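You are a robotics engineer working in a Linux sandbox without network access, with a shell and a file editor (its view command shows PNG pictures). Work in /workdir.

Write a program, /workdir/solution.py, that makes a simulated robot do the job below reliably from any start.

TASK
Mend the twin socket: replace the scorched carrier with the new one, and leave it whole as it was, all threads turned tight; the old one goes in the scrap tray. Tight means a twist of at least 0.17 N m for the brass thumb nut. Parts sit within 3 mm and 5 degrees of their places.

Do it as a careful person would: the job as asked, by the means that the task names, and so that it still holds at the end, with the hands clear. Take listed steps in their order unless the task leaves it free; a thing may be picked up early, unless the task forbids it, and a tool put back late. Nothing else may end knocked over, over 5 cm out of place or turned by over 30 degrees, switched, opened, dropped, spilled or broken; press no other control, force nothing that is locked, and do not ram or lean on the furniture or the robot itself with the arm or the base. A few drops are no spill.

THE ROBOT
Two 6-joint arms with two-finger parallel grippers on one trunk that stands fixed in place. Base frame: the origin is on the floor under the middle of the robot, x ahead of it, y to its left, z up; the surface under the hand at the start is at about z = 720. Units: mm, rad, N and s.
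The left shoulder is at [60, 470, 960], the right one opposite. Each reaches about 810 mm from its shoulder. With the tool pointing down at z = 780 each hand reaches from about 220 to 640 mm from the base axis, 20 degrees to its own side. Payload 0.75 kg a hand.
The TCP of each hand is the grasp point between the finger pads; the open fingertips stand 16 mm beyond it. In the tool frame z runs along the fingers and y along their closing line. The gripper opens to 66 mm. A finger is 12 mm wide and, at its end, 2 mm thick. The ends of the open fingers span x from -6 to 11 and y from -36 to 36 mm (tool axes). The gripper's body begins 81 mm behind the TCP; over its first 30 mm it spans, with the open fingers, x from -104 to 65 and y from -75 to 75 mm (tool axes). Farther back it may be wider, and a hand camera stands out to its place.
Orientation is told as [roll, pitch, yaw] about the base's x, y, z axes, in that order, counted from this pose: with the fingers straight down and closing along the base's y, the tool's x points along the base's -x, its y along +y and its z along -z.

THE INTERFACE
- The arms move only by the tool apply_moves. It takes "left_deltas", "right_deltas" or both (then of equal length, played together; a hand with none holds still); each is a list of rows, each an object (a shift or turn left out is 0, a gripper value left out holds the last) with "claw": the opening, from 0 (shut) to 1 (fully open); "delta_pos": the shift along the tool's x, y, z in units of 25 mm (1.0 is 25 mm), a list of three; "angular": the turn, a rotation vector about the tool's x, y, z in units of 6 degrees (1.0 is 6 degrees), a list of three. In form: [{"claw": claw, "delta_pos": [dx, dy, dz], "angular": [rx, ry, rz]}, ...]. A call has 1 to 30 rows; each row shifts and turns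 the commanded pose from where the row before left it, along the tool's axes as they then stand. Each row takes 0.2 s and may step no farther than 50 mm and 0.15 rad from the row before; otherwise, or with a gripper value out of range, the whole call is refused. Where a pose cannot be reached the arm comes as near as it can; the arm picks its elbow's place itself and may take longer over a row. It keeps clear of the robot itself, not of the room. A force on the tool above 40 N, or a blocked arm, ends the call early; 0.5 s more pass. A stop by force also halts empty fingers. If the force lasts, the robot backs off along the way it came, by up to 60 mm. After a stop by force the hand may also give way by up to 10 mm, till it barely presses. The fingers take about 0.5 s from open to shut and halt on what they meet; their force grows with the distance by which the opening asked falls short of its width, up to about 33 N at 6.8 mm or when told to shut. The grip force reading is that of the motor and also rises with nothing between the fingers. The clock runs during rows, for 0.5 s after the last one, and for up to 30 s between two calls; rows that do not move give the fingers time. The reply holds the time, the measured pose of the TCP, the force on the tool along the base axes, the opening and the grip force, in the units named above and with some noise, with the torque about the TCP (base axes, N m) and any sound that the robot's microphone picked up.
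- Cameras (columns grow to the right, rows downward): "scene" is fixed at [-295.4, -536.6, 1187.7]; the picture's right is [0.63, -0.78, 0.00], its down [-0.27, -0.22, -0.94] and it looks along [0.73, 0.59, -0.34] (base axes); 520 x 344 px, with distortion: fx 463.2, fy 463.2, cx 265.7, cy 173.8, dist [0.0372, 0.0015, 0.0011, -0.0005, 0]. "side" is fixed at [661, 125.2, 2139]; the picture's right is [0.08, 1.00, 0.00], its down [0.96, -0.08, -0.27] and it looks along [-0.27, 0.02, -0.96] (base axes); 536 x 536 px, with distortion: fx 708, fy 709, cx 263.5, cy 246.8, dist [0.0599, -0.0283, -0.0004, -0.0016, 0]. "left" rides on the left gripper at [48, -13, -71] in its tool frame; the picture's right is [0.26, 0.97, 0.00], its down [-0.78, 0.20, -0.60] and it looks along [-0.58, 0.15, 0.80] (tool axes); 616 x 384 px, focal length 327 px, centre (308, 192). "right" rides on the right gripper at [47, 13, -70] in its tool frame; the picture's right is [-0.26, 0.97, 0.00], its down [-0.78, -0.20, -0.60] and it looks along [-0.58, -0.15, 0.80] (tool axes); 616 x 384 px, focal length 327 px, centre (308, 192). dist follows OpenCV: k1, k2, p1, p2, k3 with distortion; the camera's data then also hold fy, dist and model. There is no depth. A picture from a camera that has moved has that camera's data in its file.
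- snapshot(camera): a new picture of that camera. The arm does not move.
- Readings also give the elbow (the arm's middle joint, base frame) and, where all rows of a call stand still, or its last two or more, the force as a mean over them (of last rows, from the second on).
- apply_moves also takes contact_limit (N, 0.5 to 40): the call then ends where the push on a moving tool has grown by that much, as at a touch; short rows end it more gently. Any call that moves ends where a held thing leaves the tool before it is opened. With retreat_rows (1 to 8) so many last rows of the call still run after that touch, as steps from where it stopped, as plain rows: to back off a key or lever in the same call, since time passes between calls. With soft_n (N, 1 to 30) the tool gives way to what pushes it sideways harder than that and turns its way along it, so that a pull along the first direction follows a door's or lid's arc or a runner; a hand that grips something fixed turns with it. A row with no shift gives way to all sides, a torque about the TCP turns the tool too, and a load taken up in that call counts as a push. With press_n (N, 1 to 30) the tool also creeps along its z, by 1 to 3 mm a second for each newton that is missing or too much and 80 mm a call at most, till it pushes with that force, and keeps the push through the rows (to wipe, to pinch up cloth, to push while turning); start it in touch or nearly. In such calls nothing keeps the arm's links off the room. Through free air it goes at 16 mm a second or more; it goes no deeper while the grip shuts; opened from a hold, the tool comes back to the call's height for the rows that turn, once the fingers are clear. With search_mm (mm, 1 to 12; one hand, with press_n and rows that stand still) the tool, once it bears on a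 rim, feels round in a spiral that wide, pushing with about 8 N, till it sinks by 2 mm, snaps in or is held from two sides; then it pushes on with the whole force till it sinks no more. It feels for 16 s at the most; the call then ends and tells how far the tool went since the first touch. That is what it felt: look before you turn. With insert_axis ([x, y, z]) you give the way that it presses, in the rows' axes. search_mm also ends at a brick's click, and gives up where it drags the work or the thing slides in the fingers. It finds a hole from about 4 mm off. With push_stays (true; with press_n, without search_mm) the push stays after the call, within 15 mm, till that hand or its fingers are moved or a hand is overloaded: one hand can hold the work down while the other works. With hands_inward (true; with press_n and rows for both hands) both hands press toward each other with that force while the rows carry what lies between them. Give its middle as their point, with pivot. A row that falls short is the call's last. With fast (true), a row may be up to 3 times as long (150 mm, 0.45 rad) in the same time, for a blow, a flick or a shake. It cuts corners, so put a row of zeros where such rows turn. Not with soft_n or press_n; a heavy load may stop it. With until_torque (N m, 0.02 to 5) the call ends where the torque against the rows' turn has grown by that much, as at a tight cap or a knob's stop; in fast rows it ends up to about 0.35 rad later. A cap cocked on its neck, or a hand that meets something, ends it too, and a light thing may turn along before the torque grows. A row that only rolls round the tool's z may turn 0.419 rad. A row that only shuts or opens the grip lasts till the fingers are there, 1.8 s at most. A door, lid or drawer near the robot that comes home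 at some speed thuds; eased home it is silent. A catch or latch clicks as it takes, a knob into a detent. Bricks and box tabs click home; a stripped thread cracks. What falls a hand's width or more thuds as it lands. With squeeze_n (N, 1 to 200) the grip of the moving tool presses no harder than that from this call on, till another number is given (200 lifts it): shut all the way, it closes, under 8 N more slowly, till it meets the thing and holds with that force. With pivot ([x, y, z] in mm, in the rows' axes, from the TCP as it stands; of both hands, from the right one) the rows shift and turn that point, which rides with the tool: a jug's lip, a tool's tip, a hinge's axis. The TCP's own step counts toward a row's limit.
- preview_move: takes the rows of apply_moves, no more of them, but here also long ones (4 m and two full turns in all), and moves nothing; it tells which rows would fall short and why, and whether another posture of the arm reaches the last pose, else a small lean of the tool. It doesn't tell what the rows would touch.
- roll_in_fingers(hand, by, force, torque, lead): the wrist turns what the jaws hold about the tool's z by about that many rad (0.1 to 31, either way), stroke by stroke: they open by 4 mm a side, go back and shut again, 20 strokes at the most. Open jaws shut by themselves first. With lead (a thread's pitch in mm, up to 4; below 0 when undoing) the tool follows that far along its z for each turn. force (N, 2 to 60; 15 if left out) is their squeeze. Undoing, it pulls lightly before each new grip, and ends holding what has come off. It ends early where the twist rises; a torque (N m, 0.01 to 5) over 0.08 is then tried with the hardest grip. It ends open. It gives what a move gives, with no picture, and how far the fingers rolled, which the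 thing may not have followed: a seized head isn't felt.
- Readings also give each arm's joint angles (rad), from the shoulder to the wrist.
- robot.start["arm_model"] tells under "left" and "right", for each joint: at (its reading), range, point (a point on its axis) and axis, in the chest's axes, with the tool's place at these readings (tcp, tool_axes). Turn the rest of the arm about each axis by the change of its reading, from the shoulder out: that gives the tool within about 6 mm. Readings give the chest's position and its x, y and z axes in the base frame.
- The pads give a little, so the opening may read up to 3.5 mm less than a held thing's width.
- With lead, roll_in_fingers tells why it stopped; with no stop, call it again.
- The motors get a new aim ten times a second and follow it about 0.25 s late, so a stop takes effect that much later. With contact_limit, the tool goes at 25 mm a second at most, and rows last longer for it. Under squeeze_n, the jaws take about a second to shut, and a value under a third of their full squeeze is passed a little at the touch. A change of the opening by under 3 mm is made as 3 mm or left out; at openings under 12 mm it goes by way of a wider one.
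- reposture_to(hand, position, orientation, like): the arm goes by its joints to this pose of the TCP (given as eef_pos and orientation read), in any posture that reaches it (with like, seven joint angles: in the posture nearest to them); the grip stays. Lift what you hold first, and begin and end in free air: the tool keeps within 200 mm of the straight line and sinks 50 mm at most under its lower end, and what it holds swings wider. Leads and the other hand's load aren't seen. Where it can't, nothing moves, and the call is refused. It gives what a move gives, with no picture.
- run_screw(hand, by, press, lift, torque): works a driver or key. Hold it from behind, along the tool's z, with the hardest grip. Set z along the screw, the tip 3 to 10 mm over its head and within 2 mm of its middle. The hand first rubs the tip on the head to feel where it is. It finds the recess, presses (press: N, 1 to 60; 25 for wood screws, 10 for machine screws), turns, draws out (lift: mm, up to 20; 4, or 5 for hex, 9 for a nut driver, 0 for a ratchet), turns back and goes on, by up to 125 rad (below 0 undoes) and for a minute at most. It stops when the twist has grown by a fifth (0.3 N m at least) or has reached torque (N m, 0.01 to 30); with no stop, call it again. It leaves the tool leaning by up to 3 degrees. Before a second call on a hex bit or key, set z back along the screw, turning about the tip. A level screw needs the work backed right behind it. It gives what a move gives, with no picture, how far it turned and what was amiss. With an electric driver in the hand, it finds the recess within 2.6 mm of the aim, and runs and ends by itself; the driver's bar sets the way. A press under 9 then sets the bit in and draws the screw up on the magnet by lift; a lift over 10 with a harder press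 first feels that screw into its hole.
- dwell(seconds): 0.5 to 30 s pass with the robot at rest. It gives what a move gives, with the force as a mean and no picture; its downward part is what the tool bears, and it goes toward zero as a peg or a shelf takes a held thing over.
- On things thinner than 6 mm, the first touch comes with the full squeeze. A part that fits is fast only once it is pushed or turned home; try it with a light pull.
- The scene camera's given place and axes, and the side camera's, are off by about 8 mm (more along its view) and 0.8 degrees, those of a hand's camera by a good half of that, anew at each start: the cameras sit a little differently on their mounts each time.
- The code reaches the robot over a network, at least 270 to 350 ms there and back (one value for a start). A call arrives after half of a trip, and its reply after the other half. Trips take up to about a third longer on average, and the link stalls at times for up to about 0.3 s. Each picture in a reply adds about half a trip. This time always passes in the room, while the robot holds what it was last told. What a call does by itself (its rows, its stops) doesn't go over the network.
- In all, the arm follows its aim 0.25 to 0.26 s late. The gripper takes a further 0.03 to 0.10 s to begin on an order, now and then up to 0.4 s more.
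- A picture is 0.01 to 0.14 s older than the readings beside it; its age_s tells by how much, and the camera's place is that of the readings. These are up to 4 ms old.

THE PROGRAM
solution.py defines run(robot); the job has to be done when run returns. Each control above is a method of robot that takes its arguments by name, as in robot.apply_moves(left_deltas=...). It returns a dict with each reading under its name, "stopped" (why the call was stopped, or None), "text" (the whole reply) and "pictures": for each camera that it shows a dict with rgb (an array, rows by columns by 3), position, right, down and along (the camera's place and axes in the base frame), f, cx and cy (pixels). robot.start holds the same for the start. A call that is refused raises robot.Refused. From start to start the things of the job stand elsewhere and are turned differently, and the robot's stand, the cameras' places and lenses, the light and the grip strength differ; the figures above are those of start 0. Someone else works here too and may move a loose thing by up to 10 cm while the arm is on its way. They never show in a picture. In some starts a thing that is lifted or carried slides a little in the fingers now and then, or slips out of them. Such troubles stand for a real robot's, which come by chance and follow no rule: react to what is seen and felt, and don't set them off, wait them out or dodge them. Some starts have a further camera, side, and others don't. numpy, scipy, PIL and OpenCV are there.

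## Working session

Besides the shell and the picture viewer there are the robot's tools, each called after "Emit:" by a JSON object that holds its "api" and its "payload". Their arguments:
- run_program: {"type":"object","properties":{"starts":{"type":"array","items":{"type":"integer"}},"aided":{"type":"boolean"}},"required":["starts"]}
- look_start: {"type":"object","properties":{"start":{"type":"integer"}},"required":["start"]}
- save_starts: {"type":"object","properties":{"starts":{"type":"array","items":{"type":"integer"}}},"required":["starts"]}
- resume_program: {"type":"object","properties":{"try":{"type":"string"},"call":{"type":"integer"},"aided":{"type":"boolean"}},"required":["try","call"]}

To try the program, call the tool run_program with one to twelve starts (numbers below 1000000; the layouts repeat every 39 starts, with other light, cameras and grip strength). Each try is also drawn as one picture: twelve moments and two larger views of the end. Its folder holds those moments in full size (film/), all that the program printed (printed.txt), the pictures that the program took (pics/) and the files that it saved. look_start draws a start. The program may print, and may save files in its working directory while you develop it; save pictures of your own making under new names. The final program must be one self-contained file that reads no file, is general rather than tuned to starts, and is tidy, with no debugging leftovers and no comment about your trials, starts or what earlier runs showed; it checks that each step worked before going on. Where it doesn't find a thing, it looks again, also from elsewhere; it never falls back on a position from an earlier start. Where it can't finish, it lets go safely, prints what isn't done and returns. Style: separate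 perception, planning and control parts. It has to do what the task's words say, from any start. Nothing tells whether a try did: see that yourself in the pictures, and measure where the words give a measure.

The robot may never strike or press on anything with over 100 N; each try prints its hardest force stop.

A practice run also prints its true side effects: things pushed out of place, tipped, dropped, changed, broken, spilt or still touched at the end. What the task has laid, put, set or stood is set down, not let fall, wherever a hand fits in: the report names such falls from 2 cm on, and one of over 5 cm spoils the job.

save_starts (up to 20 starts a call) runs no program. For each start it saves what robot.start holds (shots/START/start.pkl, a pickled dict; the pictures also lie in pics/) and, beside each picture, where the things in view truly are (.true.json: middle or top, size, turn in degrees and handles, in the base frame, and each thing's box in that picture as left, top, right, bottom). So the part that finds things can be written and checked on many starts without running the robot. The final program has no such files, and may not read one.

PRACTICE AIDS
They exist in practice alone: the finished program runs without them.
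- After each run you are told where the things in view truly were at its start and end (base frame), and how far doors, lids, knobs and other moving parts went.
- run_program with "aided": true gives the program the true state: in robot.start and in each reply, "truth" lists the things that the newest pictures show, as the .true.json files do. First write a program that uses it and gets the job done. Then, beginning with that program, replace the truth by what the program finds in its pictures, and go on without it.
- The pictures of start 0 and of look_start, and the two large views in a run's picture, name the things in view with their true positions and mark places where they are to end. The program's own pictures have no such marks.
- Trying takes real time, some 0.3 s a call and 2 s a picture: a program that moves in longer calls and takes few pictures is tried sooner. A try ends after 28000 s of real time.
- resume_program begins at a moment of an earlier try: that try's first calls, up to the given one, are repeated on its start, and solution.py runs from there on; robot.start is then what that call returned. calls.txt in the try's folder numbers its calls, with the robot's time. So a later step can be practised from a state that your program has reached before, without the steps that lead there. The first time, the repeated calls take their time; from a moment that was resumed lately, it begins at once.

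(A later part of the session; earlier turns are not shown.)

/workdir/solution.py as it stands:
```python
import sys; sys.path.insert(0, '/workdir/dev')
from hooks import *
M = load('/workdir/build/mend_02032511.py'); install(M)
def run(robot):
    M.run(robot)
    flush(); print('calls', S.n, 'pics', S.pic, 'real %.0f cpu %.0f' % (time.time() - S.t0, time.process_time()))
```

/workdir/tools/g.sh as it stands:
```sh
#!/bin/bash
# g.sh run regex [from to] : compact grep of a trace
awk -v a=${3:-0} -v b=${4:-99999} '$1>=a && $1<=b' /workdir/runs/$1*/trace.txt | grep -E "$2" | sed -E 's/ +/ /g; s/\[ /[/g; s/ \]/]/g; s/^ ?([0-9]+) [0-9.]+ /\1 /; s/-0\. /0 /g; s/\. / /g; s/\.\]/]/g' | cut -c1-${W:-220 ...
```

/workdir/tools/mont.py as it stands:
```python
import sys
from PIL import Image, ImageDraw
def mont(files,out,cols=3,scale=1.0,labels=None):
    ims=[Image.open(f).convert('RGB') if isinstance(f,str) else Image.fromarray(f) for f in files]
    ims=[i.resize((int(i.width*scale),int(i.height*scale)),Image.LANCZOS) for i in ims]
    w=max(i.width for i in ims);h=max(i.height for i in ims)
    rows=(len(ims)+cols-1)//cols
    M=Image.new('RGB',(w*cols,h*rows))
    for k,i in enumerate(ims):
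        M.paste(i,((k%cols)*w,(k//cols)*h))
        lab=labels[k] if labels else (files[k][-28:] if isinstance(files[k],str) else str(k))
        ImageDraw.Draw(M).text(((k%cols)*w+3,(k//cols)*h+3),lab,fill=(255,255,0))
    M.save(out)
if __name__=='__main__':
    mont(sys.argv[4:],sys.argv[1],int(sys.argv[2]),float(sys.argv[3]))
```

```bash
cd /workdir && wc src/* && head -c 29000 src/p5_job*
```

```text
  108   333  2610 src/p0_geometry.py
  284  1854 14573 src/p1_tracker.py
  441  2907 22612 src/p2_scene.py
  334  2415 19074 src/p3_planning.py
  237  1196 11013 src/p4_control.py
  589  3015 26887 src/p5_job.py
 1993 11720 96769 total
# ======================================================================================
# The job
# ======================================================================================

STROKE = 1.5 * np.pi
THREAD_LENGTH, PITCH = 6., 1.
RISE = PITCH * STROKE / (2 * np.pi)
SEATED_TWIST, SLIP_TWIST, FINAL_TWIST = .15, .31, .35  # the wrist's reading includes up to 0.12 N m of its own friction
NUT_STIFFNESS = 1.5  # N m for each rad, at the most
NUDGES = [(0, 0), (0, 0), (0, 1), (0, -1), (1.2, 0), (-1.2, 0)]


def is_tight(twists):
    """Whether a row of readings shows the final twist, or a twist at which the hardest grip begins to slip."""
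    return np.mean(twists[-2:]) >= FINAL_TWIST or max(twists) >= max(SLIP_TWIST, twists[-1] + .1)


def between_jaws(local):
    """A part's pose in the tool frame once the jaws have centred it."""
    up, across = unit(local[:3, 2] * [1, 0, 1]), Y * (1 if local[1, 1] >= 0 else -1)
    return pose(local[:3, 3] * [1, 0, 1], np.c_[np.cross(across, up), across, up])


class Handler:
    """Finds, takes and places parts."""

    def __init__(self, robot):
        self.link = Link(robot)
        self.arms = [Arm(self.link, side) for side in ('left', 'right')]
        self.scene = Scene([arm.eye for arm in self.arms])
        self.planner = Planner(self.scene, self.arms)
        self.working = None

    # ---- moving about

    def withdraw(self, arm):
        rest = pose((280, .9 * arm.kinematics.shoulder[1], 1000), FINGERS_DOWN)
        arm.travel(rest, self.planner.travel_height(arm, rest))

    def go(self, arm, goal):
        if self.working not in (None, arm):
            self.withdraw(self.working)
        self.working = arm
        arm.travel(goal, self.planner.travel_height(arm, goal))

    # ---- looking

    def view_from(self, arm, goal):
        self.go(arm, goal)
        view, load = arm.look(), arm.held
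        if load is not None:
            corners = load.corners(load.local)
            view.mask(apply(arm.eye.mount, np.r_[corners, corners + load.local[:3, 2] * load.height]))
        return view

    def sweep(self, missing, dropped=False):
        """Looks over the whole table, from new places each round, till the parts are found; returns the views."""
        views = []
        for middle, yaw in ((20, 0), (-60, .5), (100, -.5)):
            for arm, x in itertools.product(self.arms, (160, 260, 360, 450)):
                place = level((x, middle + .53 * arm.kinematics.shoulder[1], 1060), yaw)
                views.append(self.view_from(arm, place @ pose(rotation=FINGERS_DOWN)))
            missing = [part for part in missing if not self.scene.search(views, part, self.planner.range, dropped)]
            if not missing:
                return views
        raise DeadEnd(f'the {missing[0].name} was not found')

    def survey(self):
        """Finds the socket, the tray and the new carrier, and maps the table around them."""
        scene = self.scene
        for arm in sorted(self.arms, key=lambda arm: abs(arm.T[1, 3])):
            self.withdraw(arm)
        views = self.sweep([scene.block, scene.tray, scene.new])
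        for arm in self.arms[::-1]:
            views.append(self.view_from(arm, self.planner.viewpoint(arm, scene.block.T[:3, 3], 950)))
            scene.track(views[-1], scene.block) or scene.search(views[-1:], scene.block, self.planner.range)
        self.planner.map_table(views)

    def find(self, arm, part, dropped=False):
        """Looks round the place where a part was last, ever wider, till it shows."""
        views, place = [], part.T[:3, 3]
        near = norm(TableMap.POINTS - place[:2]) < 140
        for height, shifts in ((930, [(0, 0)]), (980, [(-80, 0), (30, 80), (30, -80)]), (1050, [(-120, 130), (-120, -130), (60, 0)])):
            views += [self.view_from(arm, self.planner.viewpoint(arm, place + np.r_[shift, 0], height)) for shift in shifts]
            if self.scene.search(views, part, near, dropped or part.attitude is not None):
                break
        else:
            self.sweep([part], dropped=True)
        if isinstance(part, SmallPart):
            self.inspect(part)

    def inspect(self, part):
        """Takes a close look at which way up a small part lies."""
        arm, goal = self.planner.close_viewpoint(part)
        self.scene.identify(self.view_from(arm, goal), part)

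    def observe(self, arm, part):
        """Takes a picture and corrects the poses of the hand's load, the part and what the part rides on."""
        view, root, before = arm.look(), part.root, part.root.T
        if arm.held is not None:
            self.check_load(arm, view)
        if not self.scene.track(view, root):
            self.find(arm, root)
            raise Trouble(f'the {root.name} was not where it had been')
        if norm(gap(before, root.T) * [1, 1, 1, 0, 0, 100]) > 30:
            raise Trouble(f'the {root.name} has moved')
        return view

    def check_grip(self, arm):
        """Notices an empty hand, and finds what it has lost."""
        part = arm.held
        if part is not None and arm.width < part.size[1] - 4:
            arm.held = None
            self.scene.lay(part, on_table(part.T), spread(30, 1, 1, 30))
            arm.grip(FULL_OPENING)
            self.find(arm, part, dropped=True)
            raise Trouble(f'the {part.name} has slipped out')

    def check_load(self, arm, view):
        """Measures how the held part sits in the fingers."""
        self.check_grip(arm)
        part = arm.held
        part.local = between_jaws(part.local)
        if len(self.scene.family(part)) > 1 or part.shows_well:
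            if not self.scene.measure(view, part, spread((2, .6), 2, (1, 3), 1)):
                self.scene.measure(view, part, spread((6, .6), 5, (1, 12), 1))

    # ---- taking

    def reach_for(self, arm, part, grasp):
        """Brings the open fingers round a part."""
        above = UP * (part.size[2] - part.tip_height + 5)
        self.go(arm, shifted(part.T @ grasp, above + UP * 30))
        arm.grip(opening_for(part, grasp))
        self.observe(arm, part)
        arm.goto(shifted(part.T @ grasp, above), across=1.5)
        self.observe(arm, part)
        arm.goto(shifted(part.T @ grasp, above), across=.7)
        if arm.lower(part.T @ grasp, beyond=0, step=8.) > 4:
            arm.rise(15)
            raise Trouble(f'the fingers did not get round the {part.name}')
        arm.settle(part.T @ grasp, across=.7, upward=.8)

    def shut_on(self, arm, part, squeeze):
        arm.grip(0, squeeze)
        if abs(arm.width - part.size[1] + 1) > 3.5:
            arm.grip(part.opening)
            raise Trouble(f'the fingers did not shut on the {part.name}')

    def lift(self, arm, part):
        """Grips the part that the fingers are round, and draws it straight out of its seat."""
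        self.shut_on(arm, part, part.squeeze)
        height = 12 if part.parent is None else part.depth + 8
        if part.parent is not None:
            self.scene.loosen(part.root, spread(1.5, 0, 0, 1))
        part.local, part.parent, arm.held = between_jaws(inverse(arm.T) @ part.T), arm, part
        arm.rise(height, step=3., free=False)
        self.check_load(arm, arm.look())

    def take(self, part, arm, grasp):
        if len(part.failed_grasps) >= 3 and self.drag(part):
            raise Trouble(f'the {part.name} had to be dragged clear')
        part.failed_grasps.append(grasp)
        self.reach_for(arm, part, grasp)
        self.lift(arm, part)
        part.failed_grasps.clear()

    def drag(self, part):
        """Draws a part toward where it can be gripped, with the shut fingertips on its top; tells whether a hand could do that."""
        if not part.loose:
            return False
        cost, arm, touch, shift = self.planner.drag(part)
        if cost >= OUT_OF_REACH:
            return False
        part.failed_grasps.clear()
        self.go(arm, shifted(part.T @ touch, UP * 40))
        arm.grip(part.opening)
        self.observe(arm, part)
        arm.grip(0, part.squeeze)
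        arm.goto(shifted(part.T @ touch, UP * 8), across=1.5)
        arm.lower(part.T @ touch, beyond=12, step=3.)
        start = arm.T
        arm.line(shifted(start, shift), 5., free=False, push=6.)
        self.scene.lay(part, shifted(part.T, gap(start, arm.T)[:3] * [1, 1, 0]), spread(8, .2, .3, 10))
        arm.rise(40)
        arm.grip(part.opening)
        self.observe(arm, part)
        return True

    def require_reach(self, arm, goal):
        """A load that has slid in the fingers may put the hand's goal out of reach."""
        if self.planner.strain(arm, goal, arm.held) >= OUT_OF_REACH:
            raise Trouble(f'the {arm.held.name} has shifted in the fingers')

    def holder(self, part):
        return next((arm for arm in self.arms if arm.held is part), None)

    # ---- placing

    def let_go(self, arm):
        part = arm.held
        arm.renew_command()
        arm.grip(min(part.size[1] + 15, part.opening))
        arm.held = None
        arm.rise(part.size[2] - part.tip_height + 15, step=5.)

    def set_down(self, arm, place, leeway=6.):
        """Lowers the held part onto a level surface; tells whether that was as low as expected."""
        goal = place @ hold_on_table(arm.held)
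        self.require_reach(arm, goal)
        arm.goto(shifted(goal, UP * (leeway + 2)), across=2.5, upward=2.5, yaw=.05)
        return arm.lower(goal, beyond=12) < leeway

    def park(self, part, onward=(), worth=OUT_OF_REACH):
        """Puts a part on a free place of the table, from where it can go on by one of those options."""
        arm = self.holder(part)
        if arm is None:
            cost, arm, grasp = self.planner.grasp(part)
            if cost >= OUT_OF_REACH and part.parent is self.scene.old:
                return self.park(part.parent)
            if cost >= OUT_OF_REACH:
                if self.drag(part):
                    return
                raise DeadEnd(f'the {part.name} is out of reach')
            self.take(part, arm, grasp)
        place = self.planner.parking(arm, part, onward, worth)
        self.go(arm, shifted(place @ hold_on_table(part), UP * 20))
        self.check_load(arm, arm.look())
        if not self.set_down(arm, place):
            self.planner.avoid(part, place)
            raise Trouble(f'something is in the way of the {part.name}')
        self.scene.lay(part, on_table(part.T), spread(2, .2, .3, 2))
        self.let_go(arm)
        if part.attitude is None:
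            self.observe(arm, part)

    def stand_up(self, part):
        """Turns a fallen part back up, a quarter turn at a time, by a grip that leans one way and is set down leaning the other."""
        def tipping():
            return [option for option in self.planner.options(part) if tips_up(part, option[2])]

        for attempt in range(8):
            if part.attitude == 0 and self.holder(part) is None:
                part.lie(None)
                self.inspect(part)
            if part.attitude is None:
                return
            if self.holder(part) is None:
                cost, arm, grasp = self.planner.grasp(part, tipping())
                if cost < 20 + 10 * attempt:
                    self.take(part, arm, grasp)
            if self.holder(part) and tips_up(part, inverse(part.local)):
                part.local = part.local @ level((0, 0, 0), np.pi * (part.local[2, 0] > 0))
                part.lie(part.attitude - 1)
            self.park(part, tipping(), 40)
        raise DeadEnd(f'the {part.name} cannot be stood up')

    def fetch(self, part, onto, seats):
        """Gets a part into a hand that can bring it to one of the seats, by way of the table if need be."""
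        self.stand_up(part)
        goals = [onto.T @ seat for seat in seats]
        for attempt in range(5):
            options = self.planner.options(part, onto, goals)
            if options[0][0] >= OUT_OF_REACH:
                break
            if self.holder(part) is None:
                cost, arm, grasp = self.planner.grasp(part, options)
                if cost < min(OUT_OF_REACH, options[0][0] + self.planner.grasp(part)[0] + 10 * 3 ** attempt):
                    self.take(part, arm, grasp)
            arm = self.holder(part)
            if arm and part.held_well and self.planner.strain(arm, np.array(goals) @ inverse(part.local), part).min() < OUT_OF_REACH:
                return arm
            self.park(part, options)
        raise DeadEnd(f'no hand can bring the {part.name} to the {onto.name}')

    def look_past(self, arm, onto, seat):
        """Looks at a seat from beside it, where the load hides less."""
        part = arm.held
        above = shifted(onto.T @ seat @ inverse(part.local), UP * (part.depth + 12))
        self.go(arm, self.planner.beside(arm, above, onto.T[:3, 1] * part.aside))
        self.observe(arm, onto)
        arm.line(shifted(onto.T @ seat @ inverse(part.local), UP * (part.depth + 10)), 12.)

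    def aim(self, arm, onto, seat):
        """Holds the load just over its seat, looking and correcting in turn; returns the tool's goal."""
        part = arm.held
        for _ in range(0 if part is self.scene.cover else 3):
            view = self.observe(arm, onto)
            if onto.parent is not None:
                self.scene.measure(view, onto, spread(.6, .2, .2, 1))
            self.require_reach(arm, onto.T @ seat @ inverse(part.local))
            above = arm.poised(shifted(onto.T @ seat @ inverse(part.local), UP * part.depth), 3.5)
            if norm(gap(arm.T, above) * [1, 1, .3, 30, 30, 30]) < 2.5:
                break
            arm.goto(above, across=1.)
        return onto.T @ seat @ inverse(part.local)

    def pass_rim(self, arm, rim):
        """Works the load past a rim that may hold it up with the tool at that pose; tells whether it is past."""
        arm.goto(arm.poised(rim, 3.5), across=.5, yaw=.008)
        arm.dip(arm.T[2, 3] - rim[2, 3] + 4.5)
        caught = max(arm.T[2, 3], rim[2, 3] - .2)
        for radii in ((.6, 2.), (2., 3.4)):
            if arm.T[2, 3] > caught - 1.8:
                arm.stir(rim, *radii)
        return arm.T[2, 3] <= caught - 1.8

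    def sink_home(self, arm, goal):
        """Lowers the load the rest of the way, stirring it if an end stays up; tells whether it is home."""
        slack = arm.held.slack
        arm.lower(at_height(arm.T, goal[2, 3]), beyond=4)
        for radii in ((.6, 2.), (1.5, 3.)):
            if arm.T[2, 3] > goal[2, 3] + slack / 2:
                arm.stir(goal, *radii)
        return arm.T[2, 3] < goal[2, 3] + slack

    def insert(self, arm, onto, seats):
        """Sets the held part into its seat and lets go."""
        part = arm.held
        seat = self.planner.seat(arm, part, onto, seats)
        self.go(arm, shifted(onto.T @ seat @ inverse(part.local), UP * (part.depth + 15)))
        for nudge in NUDGES:
            if part.aside:
                self.look_past(arm, onto, seat)
            goal = self.aim(arm, onto, shifted(seat, np.r_[nudge, 0]))
            self.scene.loosen(onto.root, spread(1, 0, 0, .5))
            if all(self.pass_rim(arm, shifted(goal, UP * rim)) for rim in part.rims) and self.sink_home(arm, goal):
                part.parent, part.local = onto, seat
                self.let_go(arm)
                return seat
            arm.rise(goal[2, 3] + part.depth + 6 - arm.T[2, 3], step=4., free=False)
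            if not part.held_well:
                break
        raise Trouble(f'the {part.name} did not go in')

    def fit(self, part, onto, seats):
        """Brings a part into its seat, and checks that it sits there."""
        arm = self.fetch(part, onto, seats)
        seat = self.insert(arm, onto, seats)
        if not self.scene.measure(self.observe(arm, onto), part, spread(1.5, 3, 4, 2)):
            raise Trouble(f'the {part.name} does not show in its seat')
        miss = offset(seat, part.local)
        if norm(miss[:3]) > 2.5 or norm(miss[3:]) > max(.07, 3 / part.size[0]):
            raise Trouble(f'the {part.name} is not right in its seat')
        part.local = level(part.local[:3, 3] * [1, 1, 0] + seat[2, 3] * UP, yaw_of(part.local))


class Job(Handler):
    """The steps of the repair."""

    def __init__(self, robot):
        super().__init__(robot)
        self.pushed = np.zeros(6)

    def steps(self):
        scene = self.scene
        both_ways = [scene.old.seat, scene.old.seat @ level((0, 0, 0), np.pi)]
        return ([('find the parts', self.survey), ('bring the socket within reach', self.slide_near)]
                + [('take off a thumb nut', partial(self.unscrew, nut)) for nut in scene.nuts]
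                + [('take off the cover', partial(self.park, scene.cover)),
                   ('take out the scorched carrier', self.take_out),
                   ('seat the new carrier', partial(self.fit, scene.new, scene.block, both_ways))]
                + [('move a contact bar', partial(self.move_bar, bar)) for bar in scene.bars]
                + [('put the scorched carrier in the tray', self.scrap),
                   ('put the cover on', partial(self.fit, scene.cover, scene.block, [scene.cover.seat]))]
                + [('screw a thumb nut on', partial(self.screw_on, nut)) for nut in scene.nuts]
                + [('slide the socket back', self.slide_back)])

    # ---- carriers and bars

    def take_out(self):
        """Puts the scorched carrier down, if possible where the hand that reaches the tray can take it."""
        old, tray = self.scene.old, self.scene.tray
        self.park(old, self.planner.options(old, tray, [tray.T @ seat for seat in tray.seats]), 6)

    def move_bar(self, bar):
        """The bar gets the same place in the socket as it had."""
        new = self.scene.new
        self.fit(bar, new, [level((0, 0, 0), np.pi * (new.local[0, 0] < 0)) @ bar.seat])

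    def scrap(self):
        old, tray = self.scene.old, self.scene.tray
        arm = self.fetch(old, tray, tray.seats)
        seat = self.planner.seat(arm, old, tray, tray.seats)
        self.go(arm, shifted(tray.T @ seat @ inverse(old.local), UP * 75))
        self.observe(arm, tray)
        arm.line(shifted(tray.T @ seat @ inverse(old.local), UP * 40))
        if not self.set_down(arm, tray.T @ seat, leeway=14.):
            raise Trouble('the scorched carrier did not get down into the tray')
        self.scene.lay(old, shifted(on_table(old.T), UP * TRAY_FLOOR), spread(3, 2, 2, 3))
        self.let_go(arm)
        arm.rise(50, step=20.)
        self.observe(arm, tray)
        if norm(gap(tray.T, old.T)[:2]) > 35:
            raise Trouble('the scorched carrier is not in the tray')
        old.local, old.parent = inverse(tray.T) @ old.T, tray

    # ---- the socket's place

    @contextmanager
    def pushing(self):
        """Adds up how far the hands have moved the socket, so that this can be undone."""
        before = self.scene.block.T
        try:
            yield
        finally:
            self.pushed += gap(before, self.scene.block.T)

    def slide(self, handle, goal):
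        """Slides the socket over the table to the goal, by one of its parts; tells whether a hand could do that."""
        block = self.scene.block
        cost, arm, grasp = self.planner.grasp(handle, self.planner.options(handle, block, [goal @ handle.local]))
        if cost >= OUT_OF_REACH or handle.parent is not block:
            return False
        self.reach_for(arm, handle, grasp)
        with self.pushing():
            self.shut_on(arm, handle, HARDEST_GRIP)
            held = inverse(arm.T) @ block.T
            try:
                arm.line(goal @ inverse(held), 4., free=False)
            finally:
                self.scene.lay(block, on_table(arm.T @ held), spread(5, .2, .2, 8))
            arm.renew_command()
            arm.grip(handle.opening)
            arm.rise(handle.size[2] + 10)
            self.observe(arm, block)
        return True

    def slide_near(self):
        """Slides the socket to where the hands can work on all of it, if it is not there."""
        block = self.scene.block
        for _ in range(3):
            goal = shifted(block.T, self.planner.socket_shift())
            if norm(gap(block.T, goal)) < 1:
                return
            if not self.slide(self.scene.cover, goal):
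                for nut in self.scene.nuts:
                    self.slide(nut, shifted(block.T, gap(block.T @ nut.seat, goal @ nut.seat)[:3]))

    def slide_back(self):
        """Slides the socket back to its place, or as far toward it as the hands reach."""
        way = -self.pushed * [1, 1, 0, 0, 0, 1]
        if norm(way[:2]) > 20 or abs(way[5]) > .25:
            slid = any(self.slide(self.scene.cover, stepped(self.scene.block.T, share * way)) for share in (1, .7, .4))
            if not slid and norm(way[:2]) > 50:
                raise DeadEnd('its place is out of reach')

    # ---- thumb nuts

    def nut_arm(self, nut):
        """The arm that turns this nut."""
        if self.planner.nut_arm(nut)[1] > NUT_REACH + 6:
            self.slide_near()
        arm, distance = self.planner.nut_arm(nut)
        if distance > LONGEST_REACH:
            raise DeadEnd('a thumb nut is out of reach')
        return arm

    def nut_height(self, arm, nut):
        """How far a nut on its stud stands above the cover."""
        with self.pushing():
            view = self.observe(arm, nut)
        if not self.scene.measure(view, nut, spread(.4, 3, .5, .1)):
            raise Trouble('a thumb nut does not show on its stud')
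        height = nut.local[2, 3] - nut.seat[2, 3]
        nut.local = shifted(nut.seat, UP * height)
        return height

    def straddle(self, arm, nut, roll):
        """Brings the fingers round a nut on its stud, with the last joint at roll."""
        grasp = pose(UP * (nut.tip_height + FINGERTIP), FINGERS_DOWN)
        self.reach_for(arm, nut, rolled(grasp, roll - arm.kinematics.posture(arm.eye.as_read(nut.T @ grasp))[2]))

    def grip_nut(self, arm, nut, roll):
        """Takes a fresh grip on the nut that the fingers are round."""
        arm.roll(roll)
        arm.settle(at_height(arm.T, nut.T[2, 3] + nut.tip_height + FINGERTIP), across=1., upward=1.)
        self.shut_on(arm, nut, HARDEST_GRIP)

    def stroke(self, arm, nut, way, **options):
        """Turns a nut up (way 1) or down (way -1) by one stroke; tells whether it came to a stop."""
        self.grip_nut(arm, nut, -way * STROKE / 2)
        stopped = arm.roll(way * STROKE / 2, **options)
        arm.grip(nut.opening)
        height = nut.local[2, 3] - nut.seat[2, 3] + way * RISE
        nut.local = shifted(nut.seat, UP * np.clip(height, 0, THREAD_LENGTH))
        return stopped

    def wrench(self, arm, nut, way):
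        """Turns a nut while pressing down, so that the socket does not turn along; tells whether it has come tight.

        Upward it only breaks the nut loose. Downward it goes in ever smaller steps as the twist rises.
        """
        roll, twists = -way * STROKE / 2, [0., 0.]
        self.grip_nut(arm, nut, roll)
        arm.renew_command()
        arm.dip(6)
        if way > 0:
            arm.roll(roll + 1.2, step=.08)
        while way < 0 and roll > -STROKE / 2 and not is_tight(twists) and arm.width > nut.size[1] - 3:
            roll -= np.clip((FINAL_TWIST + .05 - twists[-1]) / NUT_STIFFNESS, .03, .2)
            arm.roll(roll, step=.1)
            twists.append(arm.twist)
        arm.renew_command()
        arm.grip(nut.opening)
        self.scene.loosen(self.scene.block, spread(2, 0, 0, 3))
        return is_tight(twists)

    def unscrew(self, nut):
        if self.holder(nut) is None and nut.parent is not None:
            arm = self.nut_arm(nut)
            self.straddle(arm, nut, -STROKE / 2)
            for _ in range(5):
                height = self.nut_height(arm, nut)
                if height > THREAD_LENGTH - .6:
                    break
                if height < 1:
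                    self.wrench(arm, nut, 1)
                for _ in range(int(np.ceil((THREAD_LENGTH - height) / RISE))):
                    self.stroke(arm, nut, 1)
            else:
                raise Trouble('a thumb nut does not come up')
            self.stroke(arm, nut, 1)
            self.grip_nut(arm, nut, 0)
            self.lift(arm, nut)
        self.park(nut)

    def screw_on(self, nut):
        """Sets a nut on its stud, runs it down the thread and turns it tight."""
        arm = self.nut_arm(nut)
        if nut.parent is not self.scene.block:
            self.fit(nut, self.scene.block, [nut.seat @ level(UP * THREAD_LENGTH, yaw) for yaw in Nut.turns])
        self.straddle(arm, nut, STROKE / 2)
        for _ in range(10):
            height = self.nut_height(arm, nut)
            free = min(int((height - .45) / RISE), 4)
            strokes = (self.stroke(arm, nut, -1, step=.4 if height - index * RISE > 2.5 else .2, until_torque=SEATED_TWIST)
                       for index in range(free))
            if (any(strokes) or free < 4) and self.wrench(arm, nut, -1):
                if self.nut_height(arm, nut) > 1.8:
                    raise DeadEnd('a thumb nut has jammed above its seat')
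                return arm.rise(25)
        raise Trouble('a thumb nut does not come tight')

    # ---- running the steps

    def recover(self):
        """After a mishap, frees a hand that grips something fixed, and looks for what it may have lost."""
        arm = self.working
        if arm is not None and arm.held is None and arm.gripping:
            arm.renew_command()
            arm.grip(min(arm.width + 12, FULL_OPENING))
        elif arm is not None:
            self.check_grip(arm)

    def carry_out(self, step):
        """Repeats a step from the state that it has left till it works; a fit that breaks down counts as a trouble."""
        for attempt in range(10):
            try:
                if attempt:
                    self.recover()
                return step()
            except (Trouble, ValueError, cv2.error) as trouble:
                print(f'Trying again: {trouble}.')
        raise DeadEnd('it did not work after several tries')

    def clear_hand(self, arm):
        self.recover()
        if arm.held is not None:
            self.park(arm.held)
        self.withdraw(arm)

    def finish(self):
        """Puts down whatever a hand still holds, and draws both hands back."""
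        for arm in self.arms:
            with suppress(DeadEnd):
                self.carry_out(partial(self.clear_hand, arm))


def run(robot):
    job = Job(robot)
    steps = job.steps()
    for index, (name, step) in enumerate(steps):
        try:
            job.carry_out(step)
        except DeadEnd as reason:
            print(f'Cannot {name}: {reason}. Not done: ' + '; '.join(name for name, _ in steps[index:]))
            break
    job.finish()
```

```bash
cd /workdir && cat tools/mk.sh; cat tools/build.sh; cat tools/ed.py; ls tools; cat tools/dev*.py | head -220
```

```text
#!/bin/bash
# mk.sh [body]  : builds, freezes a version, writes the dev wrapper as solution.py
cd /workdir; tools/build.sh || exit 1
v=build/mend_$(date +%d%H%M%S).py; cp build/mend.py $v
body=${1:-"M.run(robot)"}
cat > solution.py <<P
import sys; sys.path.insert(0, '/workdir/dev')
from hooks import *
M = load('/workdir/$v'); install(M)
def run(robot):
    $body
    flush(); print('calls', S.n, 'pics', S.pic, 'real %.0f cpu %.0f' % (time.time() - S.t0, time.process_time()))
P
#!/bin/bash
cd /workdir
python3 - <<'P'
import glob
open('build/mend.py','w').write('\n\n'.join(open(f).read().rstrip('\n')+'\n' for f in sorted(glob.glob('src/p*.py'))))
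P
python3 -c "import sys;sys.path.insert(0,'build');import mend"
def sub(path, a, b):
    path=[p for p in __import__('glob').glob('/workdir/src/'+path+'*')][0] if not path.startswith('/') else path
    s=open(path).read(); assert s.count(a)==1,(path,a,s.count(a)); open(path,'w').write(s.replace(a,b))
def put(path, start, end, text):
    """replaces from the line that begins with start up to (not including) the one that begins with end"""
    path=[p for p in __import__('glob').glob('/workdir/src/'+path+'*')][0] if not path.startswith('/') else path
    s=open(path).read(); assert s.count(start)==1,(start,s.count(start)); i=s.index(start)
    j=len(s) if end is None else s.index(end,i+len(start)); open(path,'w').write(s[:i]+text+s[j:])
att.py
build.sh
c.sh
cal2.py
calib.py
dm.py
ed.py
edge.py
edge2.py
g.sh
idv.py
ins.py
jump.py
layouts.pkl
ld.py
mk.sh
mont.py
mv.py
nutatt.py
ortho.py
park.py
park39.py
plan.py
pm.py
pv.py
reach.py
show.py
sum.py
summ.py
surv.py
t.py
tmap.py
tr.sh
tu.sh
tw.py
v.py
wr.pycat: 'tools/dev*.py': No such file or directory
```

```bash
cd /workdir && ls; ls -d runs/* 2>/dev/null | tail -30; cat tools/c.sh tools/v.py tools/pv.py
```

```text
build
dev
pics
runs
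shots
solution.py
src
start0
summ.txt
tools
runs/034_start120
runs/034_start125
runs/034_start126
runs/034_start127
runs/034_start128
runs/034_start131
runs/034_start139
runs/034_start144
runs/034_start148
runs/034_start149
runs/035_start125
runs/035_start127
runs/035_start148
runs/035_start149
runs/036_start148
runs/037_start127
runs/038_start127
runs/039_start127
runs/040_start156
runs/040_start162
runs/040_start169
runs/040_start173
runs/040_start176
runs/040_start180
runs/040_start181
runs/040_start182
runs/040_start189
runs/040_start191
runs/040_start192
runs/040_start193
#!/bin/bash
# c.sh run regex from to : very compact trace
W=400 tools/g.sh $1 "$2" $3 $4 | sed -E 's/eye \[[^]]*\]//; s/ q7 [-0-9.]*//; s/ F \[[^]]*\] Mz [-0-9.]*//; s/TRUE/T/g; s/local \[[^]]*\]//; s/scorched carrier/old/; s/thumb nut/nut/; s/contact bar/bar/; s/ +/ /g' | cut -c1-${W:-140}
import sys,glob
sys.path.insert(0,'/workdir/tools')
from mont import mont
d=sorted(glob.glob('/workdir/runs/%s*'%sys.argv[1]))[-1]
idx=[]
for a in sys.argv[2].split():
    idx+= list(range(int(a.split('-')[0]),int(a.split('-')[1])+1)) if '-' in a else [int(a)]
mont([d+'/v%03d.jpg'%i for i in idx],'/tmp/m.png',int(sys.argv[3]) if len(sys.argv)>3 else 3,float(sys.argv[4]) if len(sys.argv)>4 else .5,['']*len(idx))
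"""pv.py run "indices" cols scale : montage of the program's own pictures (by order) -> /tmp/m.png"""
import sys, glob, cv2, numpy as np, os
fs = sorted(glob.glob('/workdir/runs/%s*/pics/*.png' % sys.argv[1]), key=lambda f: (int(os.path.basename(f).split('_')[0]), f))
if len(sys.argv) < 3: print(len(fs), ' '.join('%d:%s' % (i, os.path.basename(f)[:-4].replace('_left','l').replace('_right','r')) for i, f in enumerate(fs))); sys.exit()
idx = []
for w in sys.argv[2].split():
    idx += list(range(int(w.split(':')[0]), int(w.split(':')[1]) + 1)) if ':' in w else [int(w)]
cols, sc = int(sys.argv[3]), float(sys.argv[4]); ims = []
for i in idx:
    im = cv2.resize(cv2.imread(fs[i]), (int(616 * sc), int(384 * sc)), interpolation=cv2.INTER_AREA)
    cv2.putText(im, '%d %s' % (i, os.path.basename(fs[i])[:-4]), (3, 14), 0, .45, (0, 255, 255), 1); ims.append(im)
while len(ims) % cols: ims.append(ims[0] * 0)
cv2.imwrite(sys.argv[5] if len(sys.argv) > 5 else '/tmp/m.png', np.vstack([np.hstack(ims[i:i + cols]) for i in range(0, len(ims), cols)]))
```

```bash
cd /workdir && cat dev/hooks.py; cat tools/g.sh; cat tools/idv.py; ls runs/040_start192 | grep -v '^v[0-9]' | head -40; df -h /workdir | tail -1
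```

```text
"""Development hooks: trace, overlays, checkpoints."""
import sys, pickle, time, functools, traceback, importlib.util
import numpy as np, cv2
np.set_printoptions(precision=1, suppress=True, linewidth=220)
def load(path):
    spec = importlib.util.spec_from_file_location('mend', path); M = importlib.util.module_from_spec(spec)
    sys.modules['mend'] = M; spec.loader.exec_module(M); return M
class S: n = 0; depth = 0; link = None; view = None; pic = 0; job = None; fits = []; step = 0; t0 = time.time(); first = 0
CALIBRATE = False
NAMES = {'socket': 'socket block', 'cover': 'socket cover', 'thumb nut': 'brass thumb nut'}
def tr(*a):
    t = S.link.readings['time_s'] if S.link else 0
    with open('trace.txt', 'a') as f: print('%4d %6.1f' % (S.n, t), ' ' * S.depth, *a, file=f)
def truth(part):
    ts = [t for t in S.link.readings.get('truth', []) if t['name'] == NAMES.get(part.name, part.name) and 'centre' in t]
    if not ts or part.root.local is None: return ''
    T = part.T; c = T[:3, 3] + T[:3, 2] * (37 if part.name == 'socket' else part.size[2] / 2)
    if part.attitude is not None: T = T @ part.frame
    t = min(ts, key=lambda t: np.linalg.norm(c - t['centre']))
    dy = (np.degrees(np.arctan2(T[1, 0], T[0, 0])) - t['yaw'] + 90) % 180 - 90
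    if part.attitude is not None or t['tilt'] > 30: return 'A%s TRUE %s y%d t%d err %s %.1f' % (part.attitude, [int(v) for v in t['centre']], t['yaw'], t['tilt'], c - t['centre'], dy)
    return 'TRUE %s y%d t%d err %s %.1f' % ([int(v) for v in t['centre']], t['yaw'], t['tilt'], c - t['centre'], dy)
def fmt(a):
    if isinstance(a, np.ndarray): return str(a[:3, 3] if a.shape == (4, 4) else a) if a.size <= 16 else '..'
    if isinstance(a, (float, np.floating)): return '%.2f' % a
    if isinstance(a, (list, tuple)): return '[..]' if len(a) > 3 else '(' + ','.join(map(fmt, a)) + ')'
    return getattr(a, 'side', None) or getattr(a, 'name', None) or (str(a) if isinstance(a, (int, str, bool, np.bool_, type(None))) else type(a).__name__)
def state(arm):
    r = arm.reading
    return '%s at %s q7 %.2f F %s Mz %.2f w %.1f' % (arm.side[0], arm.T[:3, 3], r('joint angles')[6], np.array(r('ft_force')), r('moment')[2], arm.width)
def flush():
    if S.view is None: return
    v = S.view; im = cv2.resize(v.rgb.astype(np.uint8), None, fx=1.5, fy=1.5, interpolation=cv2.INTER_CUBIC); lab = v.label
    for name, f in S.fits:
        lab += ' %s %.2f' % (name[:9], f.share)
        if not f.count: continue
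        for uv, h in zip(v.project(f.outline.points @ f.T[:3, :3].T + f.T[:3, 3]), f.hit):
            x, y = ((uv + .5) * 1.5).astype(int); im[max(y, 0):max(y + 2, 0), max(x, 0):max(x + 2, 0)] = (0, 200, 255) if h > .4 else (255, 0, 255)
    cv2.putText(im, lab[:90], (4, 566), 0, .6, (255, 255, 0), 2)
    cv2.imwrite('v%03d.jpg' % v.index, im[..., ::-1], [1, 88])
def install(M):
    call0 = M.Link.call
    def call(self, control, **k):
        S.link = self; r = call0(self, control, **k); S.n += 1
        with open('log.pkl', 'ab') as f: pickle.dump((S.n, control, k, {a: b for a, b in r.items() if a != 'pictures'}), f)
        if r.get('stopped'): tr('STOP', r['stopped'])
        for l in r['text'].split('\n'):
            if 'sound' in l or 'heard' in l: tr('SOUND', l)
        return r
    M.Link.call = call
    M.Link.__getstate__ = lambda self: {'readings': None}
    look0 = M.Arm.look
    def look(self):
        flush(); v = look0(self); S.pic += 1; v.index = S.pic; v.label = '%d c%d' % (S.pic, S.n); S.view = v; S.fits = []
        tr('look', S.pic, state(self))
        with open('views.pkl', 'ab') as f: pickle.dump((S.pic, S.n, self.side, {k: x for k, x in S.link.readings.items() if k != 'pictures'}, v.stated, v.focal, v.rgb.astype(np.uint8), pickle.dumps(S.job)), f)
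        return v
    M.Arm.look = look
    locate0 = M.locate
    def locate(view, *a, **k):
        f = locate0(view, *a, **k); S.all = getattr(S, 'all', [])[-11:] + [f]; S.last = f; S.lastview = view; return f
    M.locate = locate
    def seeing(name):
        f0 = getattr(M.Scene, name)
        def f(self, view, part, *a, **k):
            before = part.local; S.last = None; t = time.time()
            ok = f0(self, view, part, *a, **k)
            fit = S.last
            if fit is not None and name not in ('search', 'identify') and S.lastview is S.view: S.fits.append((part.name, fit)); flush()
            if name == 'identify': tr('attitudes', *['%s:%s' % (t, ','.join('%.0f' % max(f.score - .2 * f.count, 0) if f.count else '-' for f in S.all[4 * i:4 * i + 4])) for i, t in enumerate(part.attitudes)])
            d = '' if before is None or part.local is None else np.array(M.offset(before, part.local) * [1, 1, 1, 57.3, 57.3, 57.3])
            eye = getattr(view, 'eye', None)
            e = 'eye %s' % (M.gap(np.eye(4), eye.local) * [1, 1, 1, 57.3, 57.3, 57.3]) if name == 'track' else 'local %s' % (M.gap(np.eye(4), part.local)[:3]) if part.local is not None else ''
            tr(name, part.name, 'ok' if ok else 'FAIL', '%.2f/%d' % (fit.share, fit.count) if fit else '', 'd', d, e, truth(part))
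            return ok
        setattr(M.Scene, name, f)
    for n in ('track', 'measure', 'search', 'identify'): seeing(n)
    def traced(cls, name, after=None, enter=True):
        f0 = getattr(cls, name)
        @functools.wraps(f0)
        def f(self, *a, **k):
            n0 = S.n
            if enter: tr('>' + name, *map(fmt, a))
            S.depth += 1
            try: r = f0(self, *a, **k)
            finally: S.depth -= 1
            if after: after(self, a, k, r, S.n - n0)
            return r
        setattr(cls, name, f)
    for cls in (M.Handler, M.Job):
        for n, v in list(vars(cls).items()):
            if callable(v) and not isinstance(v, staticmethod) and not n.startswith('_') and n not in ('steps', 'holder', 'observe', 'check_load', 'carry_out', 'go', 'grip_nut', 'shut_on', 'take', 'check_grip', 'stroke', 'pushing'): traced(cls, n)
    def held(arm): return truth(arm.held) if arm.held is not None else ''
    traced(M.Arm, 'settle', lambda s, a, k, r, n: n and tr('settle', n, 'left', M.gap(s.T, a[0]) * [1, 1, 1, 1e3, 1e3, 1e3]), False)
    traced(M.Arm, 'lower', lambda s, a, k, r, n: tr('lower', n, 'left', -M.gap(s.T, a[0]) * [1, 1, 1, 1e3, 1e3, 1e3], state(s), held(s)), False)
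    traced(M.Arm, 'travel', lambda s, a, k, r, n: tr('travel', n, 'h %.0f' % a[1], 'left', M.gap(s.T, a[0])[:3], 'posture', np.array(s.kinematics.posture(s.read)), state(s)), False)
    traced(M.Arm, 'grip', lambda s, a, k, r, n: tr('grip', a[0], state(s)), False)
    traced(M.Arm, 'rise', lambda s, a, k, r, n: tr('rise %.0f' % a[0], state(s), held(s)), False)
    traced(M.Job, 'stroke', lambda s, a, k, r, n: tr('stroke', n, r, state(a[0]), truth(a[1])[:28], truth(S.job.scene.block)[:28]), False)
    traced(M.Job, 'wrench', lambda s, a, k, r, n: tr('wrenched', n, '%.2f' % r, truth(a[1])[:28], truth(S.job.scene.block)[:28]), False)
    def rel(arm):
        if arm.held is None or not hasattr(S, 'seat'): return ''
        return M.offset(S.onto.T @ S.seat, arm.held.T) * [1, 1, 1, 57, 57, 57]
    aim0 = M.Handler.aim
    def aim(self, arm, onto, seat): S.onto, S.seat = onto, seat; return aim0(self, arm, onto, seat)
    M.Handler.aim = aim
    traced(M.Arm, 'dip', lambda s, a, k, r, n: s.held and tr('dip', rel(s), 'Fz %.0f' % s.reading('ft_force')[2], held(s)[:30]), False)
    traced(M.Arm, 'stir', lambda s, a, k, r, n: tr('stir', rel(s), 'Fz %.0f' % s.reading('ft_force')[2], held(s)[:30], truth(S.job.scene.block)[:24]), False)
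    letgo0 = M.Handler.let_go
    def let_go(self, arm):
        part = arm.held
        if part.parent is not None and part.parent is not self.scene.tray and CALIBRATE:
            saved = pickle.dumps((self.scene.doubt, [b.local for b in self.scene.bodies], arm.eye.last_read)); parent, seat = part.parent, part.local
            part.parent, part.local = arm, S.local; tr('seated by aim', part.name, rel(arm), held(arm)[:30])
            view = arm.look(); self.check_load(arm, view); self.scene.track(view, parent.root); tr('seated by look', part.name, rel(arm))
            self.scene.doubt, locs, arm.eye.last_read = pickle.loads(saved); part.parent = parent
            for b, l in zip(self.scene.bodies, locs): b.local = l
        return letgo0(self, arm)
    M.Handler.let_go = let_go
    rim0 = M.Handler.pass_rim
    def pass_rim(self, arm, rim): S.local = arm.held.local; return rim0(self, arm, rim)
    M.Handler.pass_rim = pass_rim
    for n in ('grasp', 'parking', 'socket_shift'): traced(M.Planner, n, lambda s, a, k, r, c, n=n: tr('plan', n, fmt(r), 'lean %.0f' % np.degrees(np.arccos(-r[2][2, 2])) if n == 'grasp' else ''), False)
    init0 = M.Job.__init__
    def init(self, robot):
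        init0(self, robot); S.job = self; S.link = self.link
    M.Job.__init__ = init
    carry0 = M.Job.carry_out
    def carry(self, step):
        pickle.dump((self, S.n, S.step, S.pic), open('ck%02d.pkl' % S.step, 'wb'))
        tr('=== STEP', S.step, 'call', S.n, 'real %.0f cpu %.0f' % (time.time() - S.t0, time.process_time())); S.step += 1
        return carry0(self, step)
    M.Job.carry_out = carry
    T0 = M.Trouble.__init__
    def tinit(self, *a): T0(self, *a); tr('!!! TROUBLE', *a)
    M.Trouble.__init__ = tinit
def restore(robot, path):
    if '/v' in path:
        run, rest = path.split('/v'); pic, S.step = map(int, rest.split(':'))
        with open('/workdir/runs/' + run + '/views.pkl', 'rb') as f:
            while True:
                row = pickle.load(f)
                if row[0] == pic: break
        job, S.n, S.pic = pickle.loads(row[-1]), row[1], pic
    else: job, S.n, S.step, S.pic = pickle.load(open('/workdir/runs/' + path + '.pkl', 'rb'))
    job.link.robot, job.link.readings = robot, robot.start; S.job, S.link = job, job.link
    if not hasattr(job.planner, 'relief'):
        M = sys.modules['mend']; rows = []
        with open('/workdir/runs/' + path.split('/')[0] + '/views.pkl', 'rb') as f: rows = [pickle.load(f) for _ in range(11)]
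        early = pickle.loads(rows[-1][-1]); vs = []
        for i, n, side, r, stated, focal, rgb, _ in rows[:10]:
            vs.append([a for a in early.arms if a.side == side][0].eye.view(dict(rgb=rgb, f=focal, cx=308, cy=192, position=stated[:3, 3], right=stated[:3, 0], down=stated[:3, 1], along=stated[:3, 2]), r[side + '_gripper_width']))
        job.planner = M.Planner(early.scene, job.arms); job.planner.map_table(vs); job.planner.scene = job.scene
    return job
def resume(M, robot, path, last=None):
    job = restore(robot, path); first = S.step; steps0 = M.Job.steps
    M.Job.steps = lambda self: steps0(self)[first:last]
    cls = M.Job
    def once(robot): M.Job = cls; return job
    M.Job = once
    try: M.run(robot)
    finally: M.Job = cls; flush()

def sabotage(M, drops):
    """practice only: lets the load fall before an insertion; drops = [(name, lean, side tilt, height)] in order"""
    insert0 = M.Handler.insert; drops = list(drops)
    def insert(self, arm, onto, seats):
        part = arm.held
        if drops and part.name == drops[0][0]:
            _, lean, side, height = drops.pop(0); place = self.planner.parking(arm, part)
            tilt = M.pose(M.UP * height, M.turn(np.radians([side, lean, 0])))
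            self.go(arm, place @ tilt @ M.inverse(part.local)); arm.grip(66); arm.rise(40); arm.grip(0); self.check_grip(arm)
        return insert0(self, arm, onto, seats)
    M.Handler.insert = insert

def adopt(M, robot, path, places):
    """practice only: a checkpoint of another try of the same start, with the things put where they are in this one"""
    job = restore(robot, path)
    for arm in job.arms: arm.command, arm.staleness, arm.held, arm.gripping = arm.read, np.inf, None, False
    for get, (x, y, yaw) in places.items():
        part = eval('job.scene.' + get); job.scene.lay(part, M.level((x, y, 720), np.radians(yaw)), M.spread(5, .2, .3, 4))
    return job

def once(M, f, *a):
    try: return f(*a)
    except M.Trouble as t: print('trouble', t)
#!/bin/bash
# g.sh run regex [from to] : compact grep of a trace
awk -v a=${3:-0} -v b=${4:-99999} '$1>=a && $1<=b' /workdir/runs/$1*/trace.txt | grep -E "$2" | sed -E 's/ +/ /g; s/\[ /[/g; s/ \]/]/g; s/^ ?([0-9]+) [0-9.]+ /\1 /; s/-0\. /0 /g; s/\. / /g; s/\.\]/]/g' | cut -c1-${W:-220}
exec(open('tools/ld.py').read())
ims=[]
for run in sys.argv[1:]:
  L=open(rundir(run)+'/trace.txt').read().split('\n')
  idx={int([x for x in L[:k] if ' look ' in x][-1].split()[3]):l for k,l in enumerate(L) if ' identify ' in l}
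  for i,j,a,v in views(run,idx):
    sc=j.scene;kind=sc.bars if 'bar' in idx[i] else sc.nuts
    n=min([n for n in kind if n.parent is None],key=lambda n:norm(n.T[:3,3]-a.T[:3,3]));p=n.T[:3,3].copy();yaw=yaw_of(n.T)
    F=[]
    for at in n.attitudes:
      n.lie(at)
      for q in range(4):
        f=locate(v,sc.model(n),inverse(v.camera)@level(p,yaw+q*np.pi/2),spread(7,8,11,5 if max(n.size)>30 else 20),sc.blockers(v,n))
        if f.good and (v.camera@f.T)[2,2]>.88: F.append(((f.score-.2*f.count),at,q,f))
    F.sort(key=lambda f:-f[0]);print(run,i)
    for r,at,q,f in F[:4]: print('   ',at,q,'%.1f score %.1f share %.2f'%(r,f.score,f.share),['%.2f/%d'%(f.hit[f.outline.shape==s].mean(),(f.outline.shape==s).sum()) for s in np.unique(f.outline.shape)])
    ims.append(crop(v,[F[0][3]] if F else [],apply(inverse(v.camera),p+UP*8),scale=3.5,size=500,label='%d %s'%(i,F and F[0][1])))
ims+=[ims[0]*0]*(-len(ims)%3)
cv2.imwrite('/tmp/m.png',np.vstack([np.hstack(ims[k:k+3]) for k in range(0,len(ims),3)])[...,::-1])
calls.txt
ck00.pkl
ck01.pkl
ck02.pkl
ck03.pkl
ck04.pkl
ck05.pkl
ck06.pkl
ck07.pkl
ck08.pkl
ck09.pkl
ck10.pkl
ck11.pkl
film
film.png
log.pkl
pics
printed.txt
solution.py
trace.txt
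views.pkl
/dev/vda        252G   22G   60G  27% /
```

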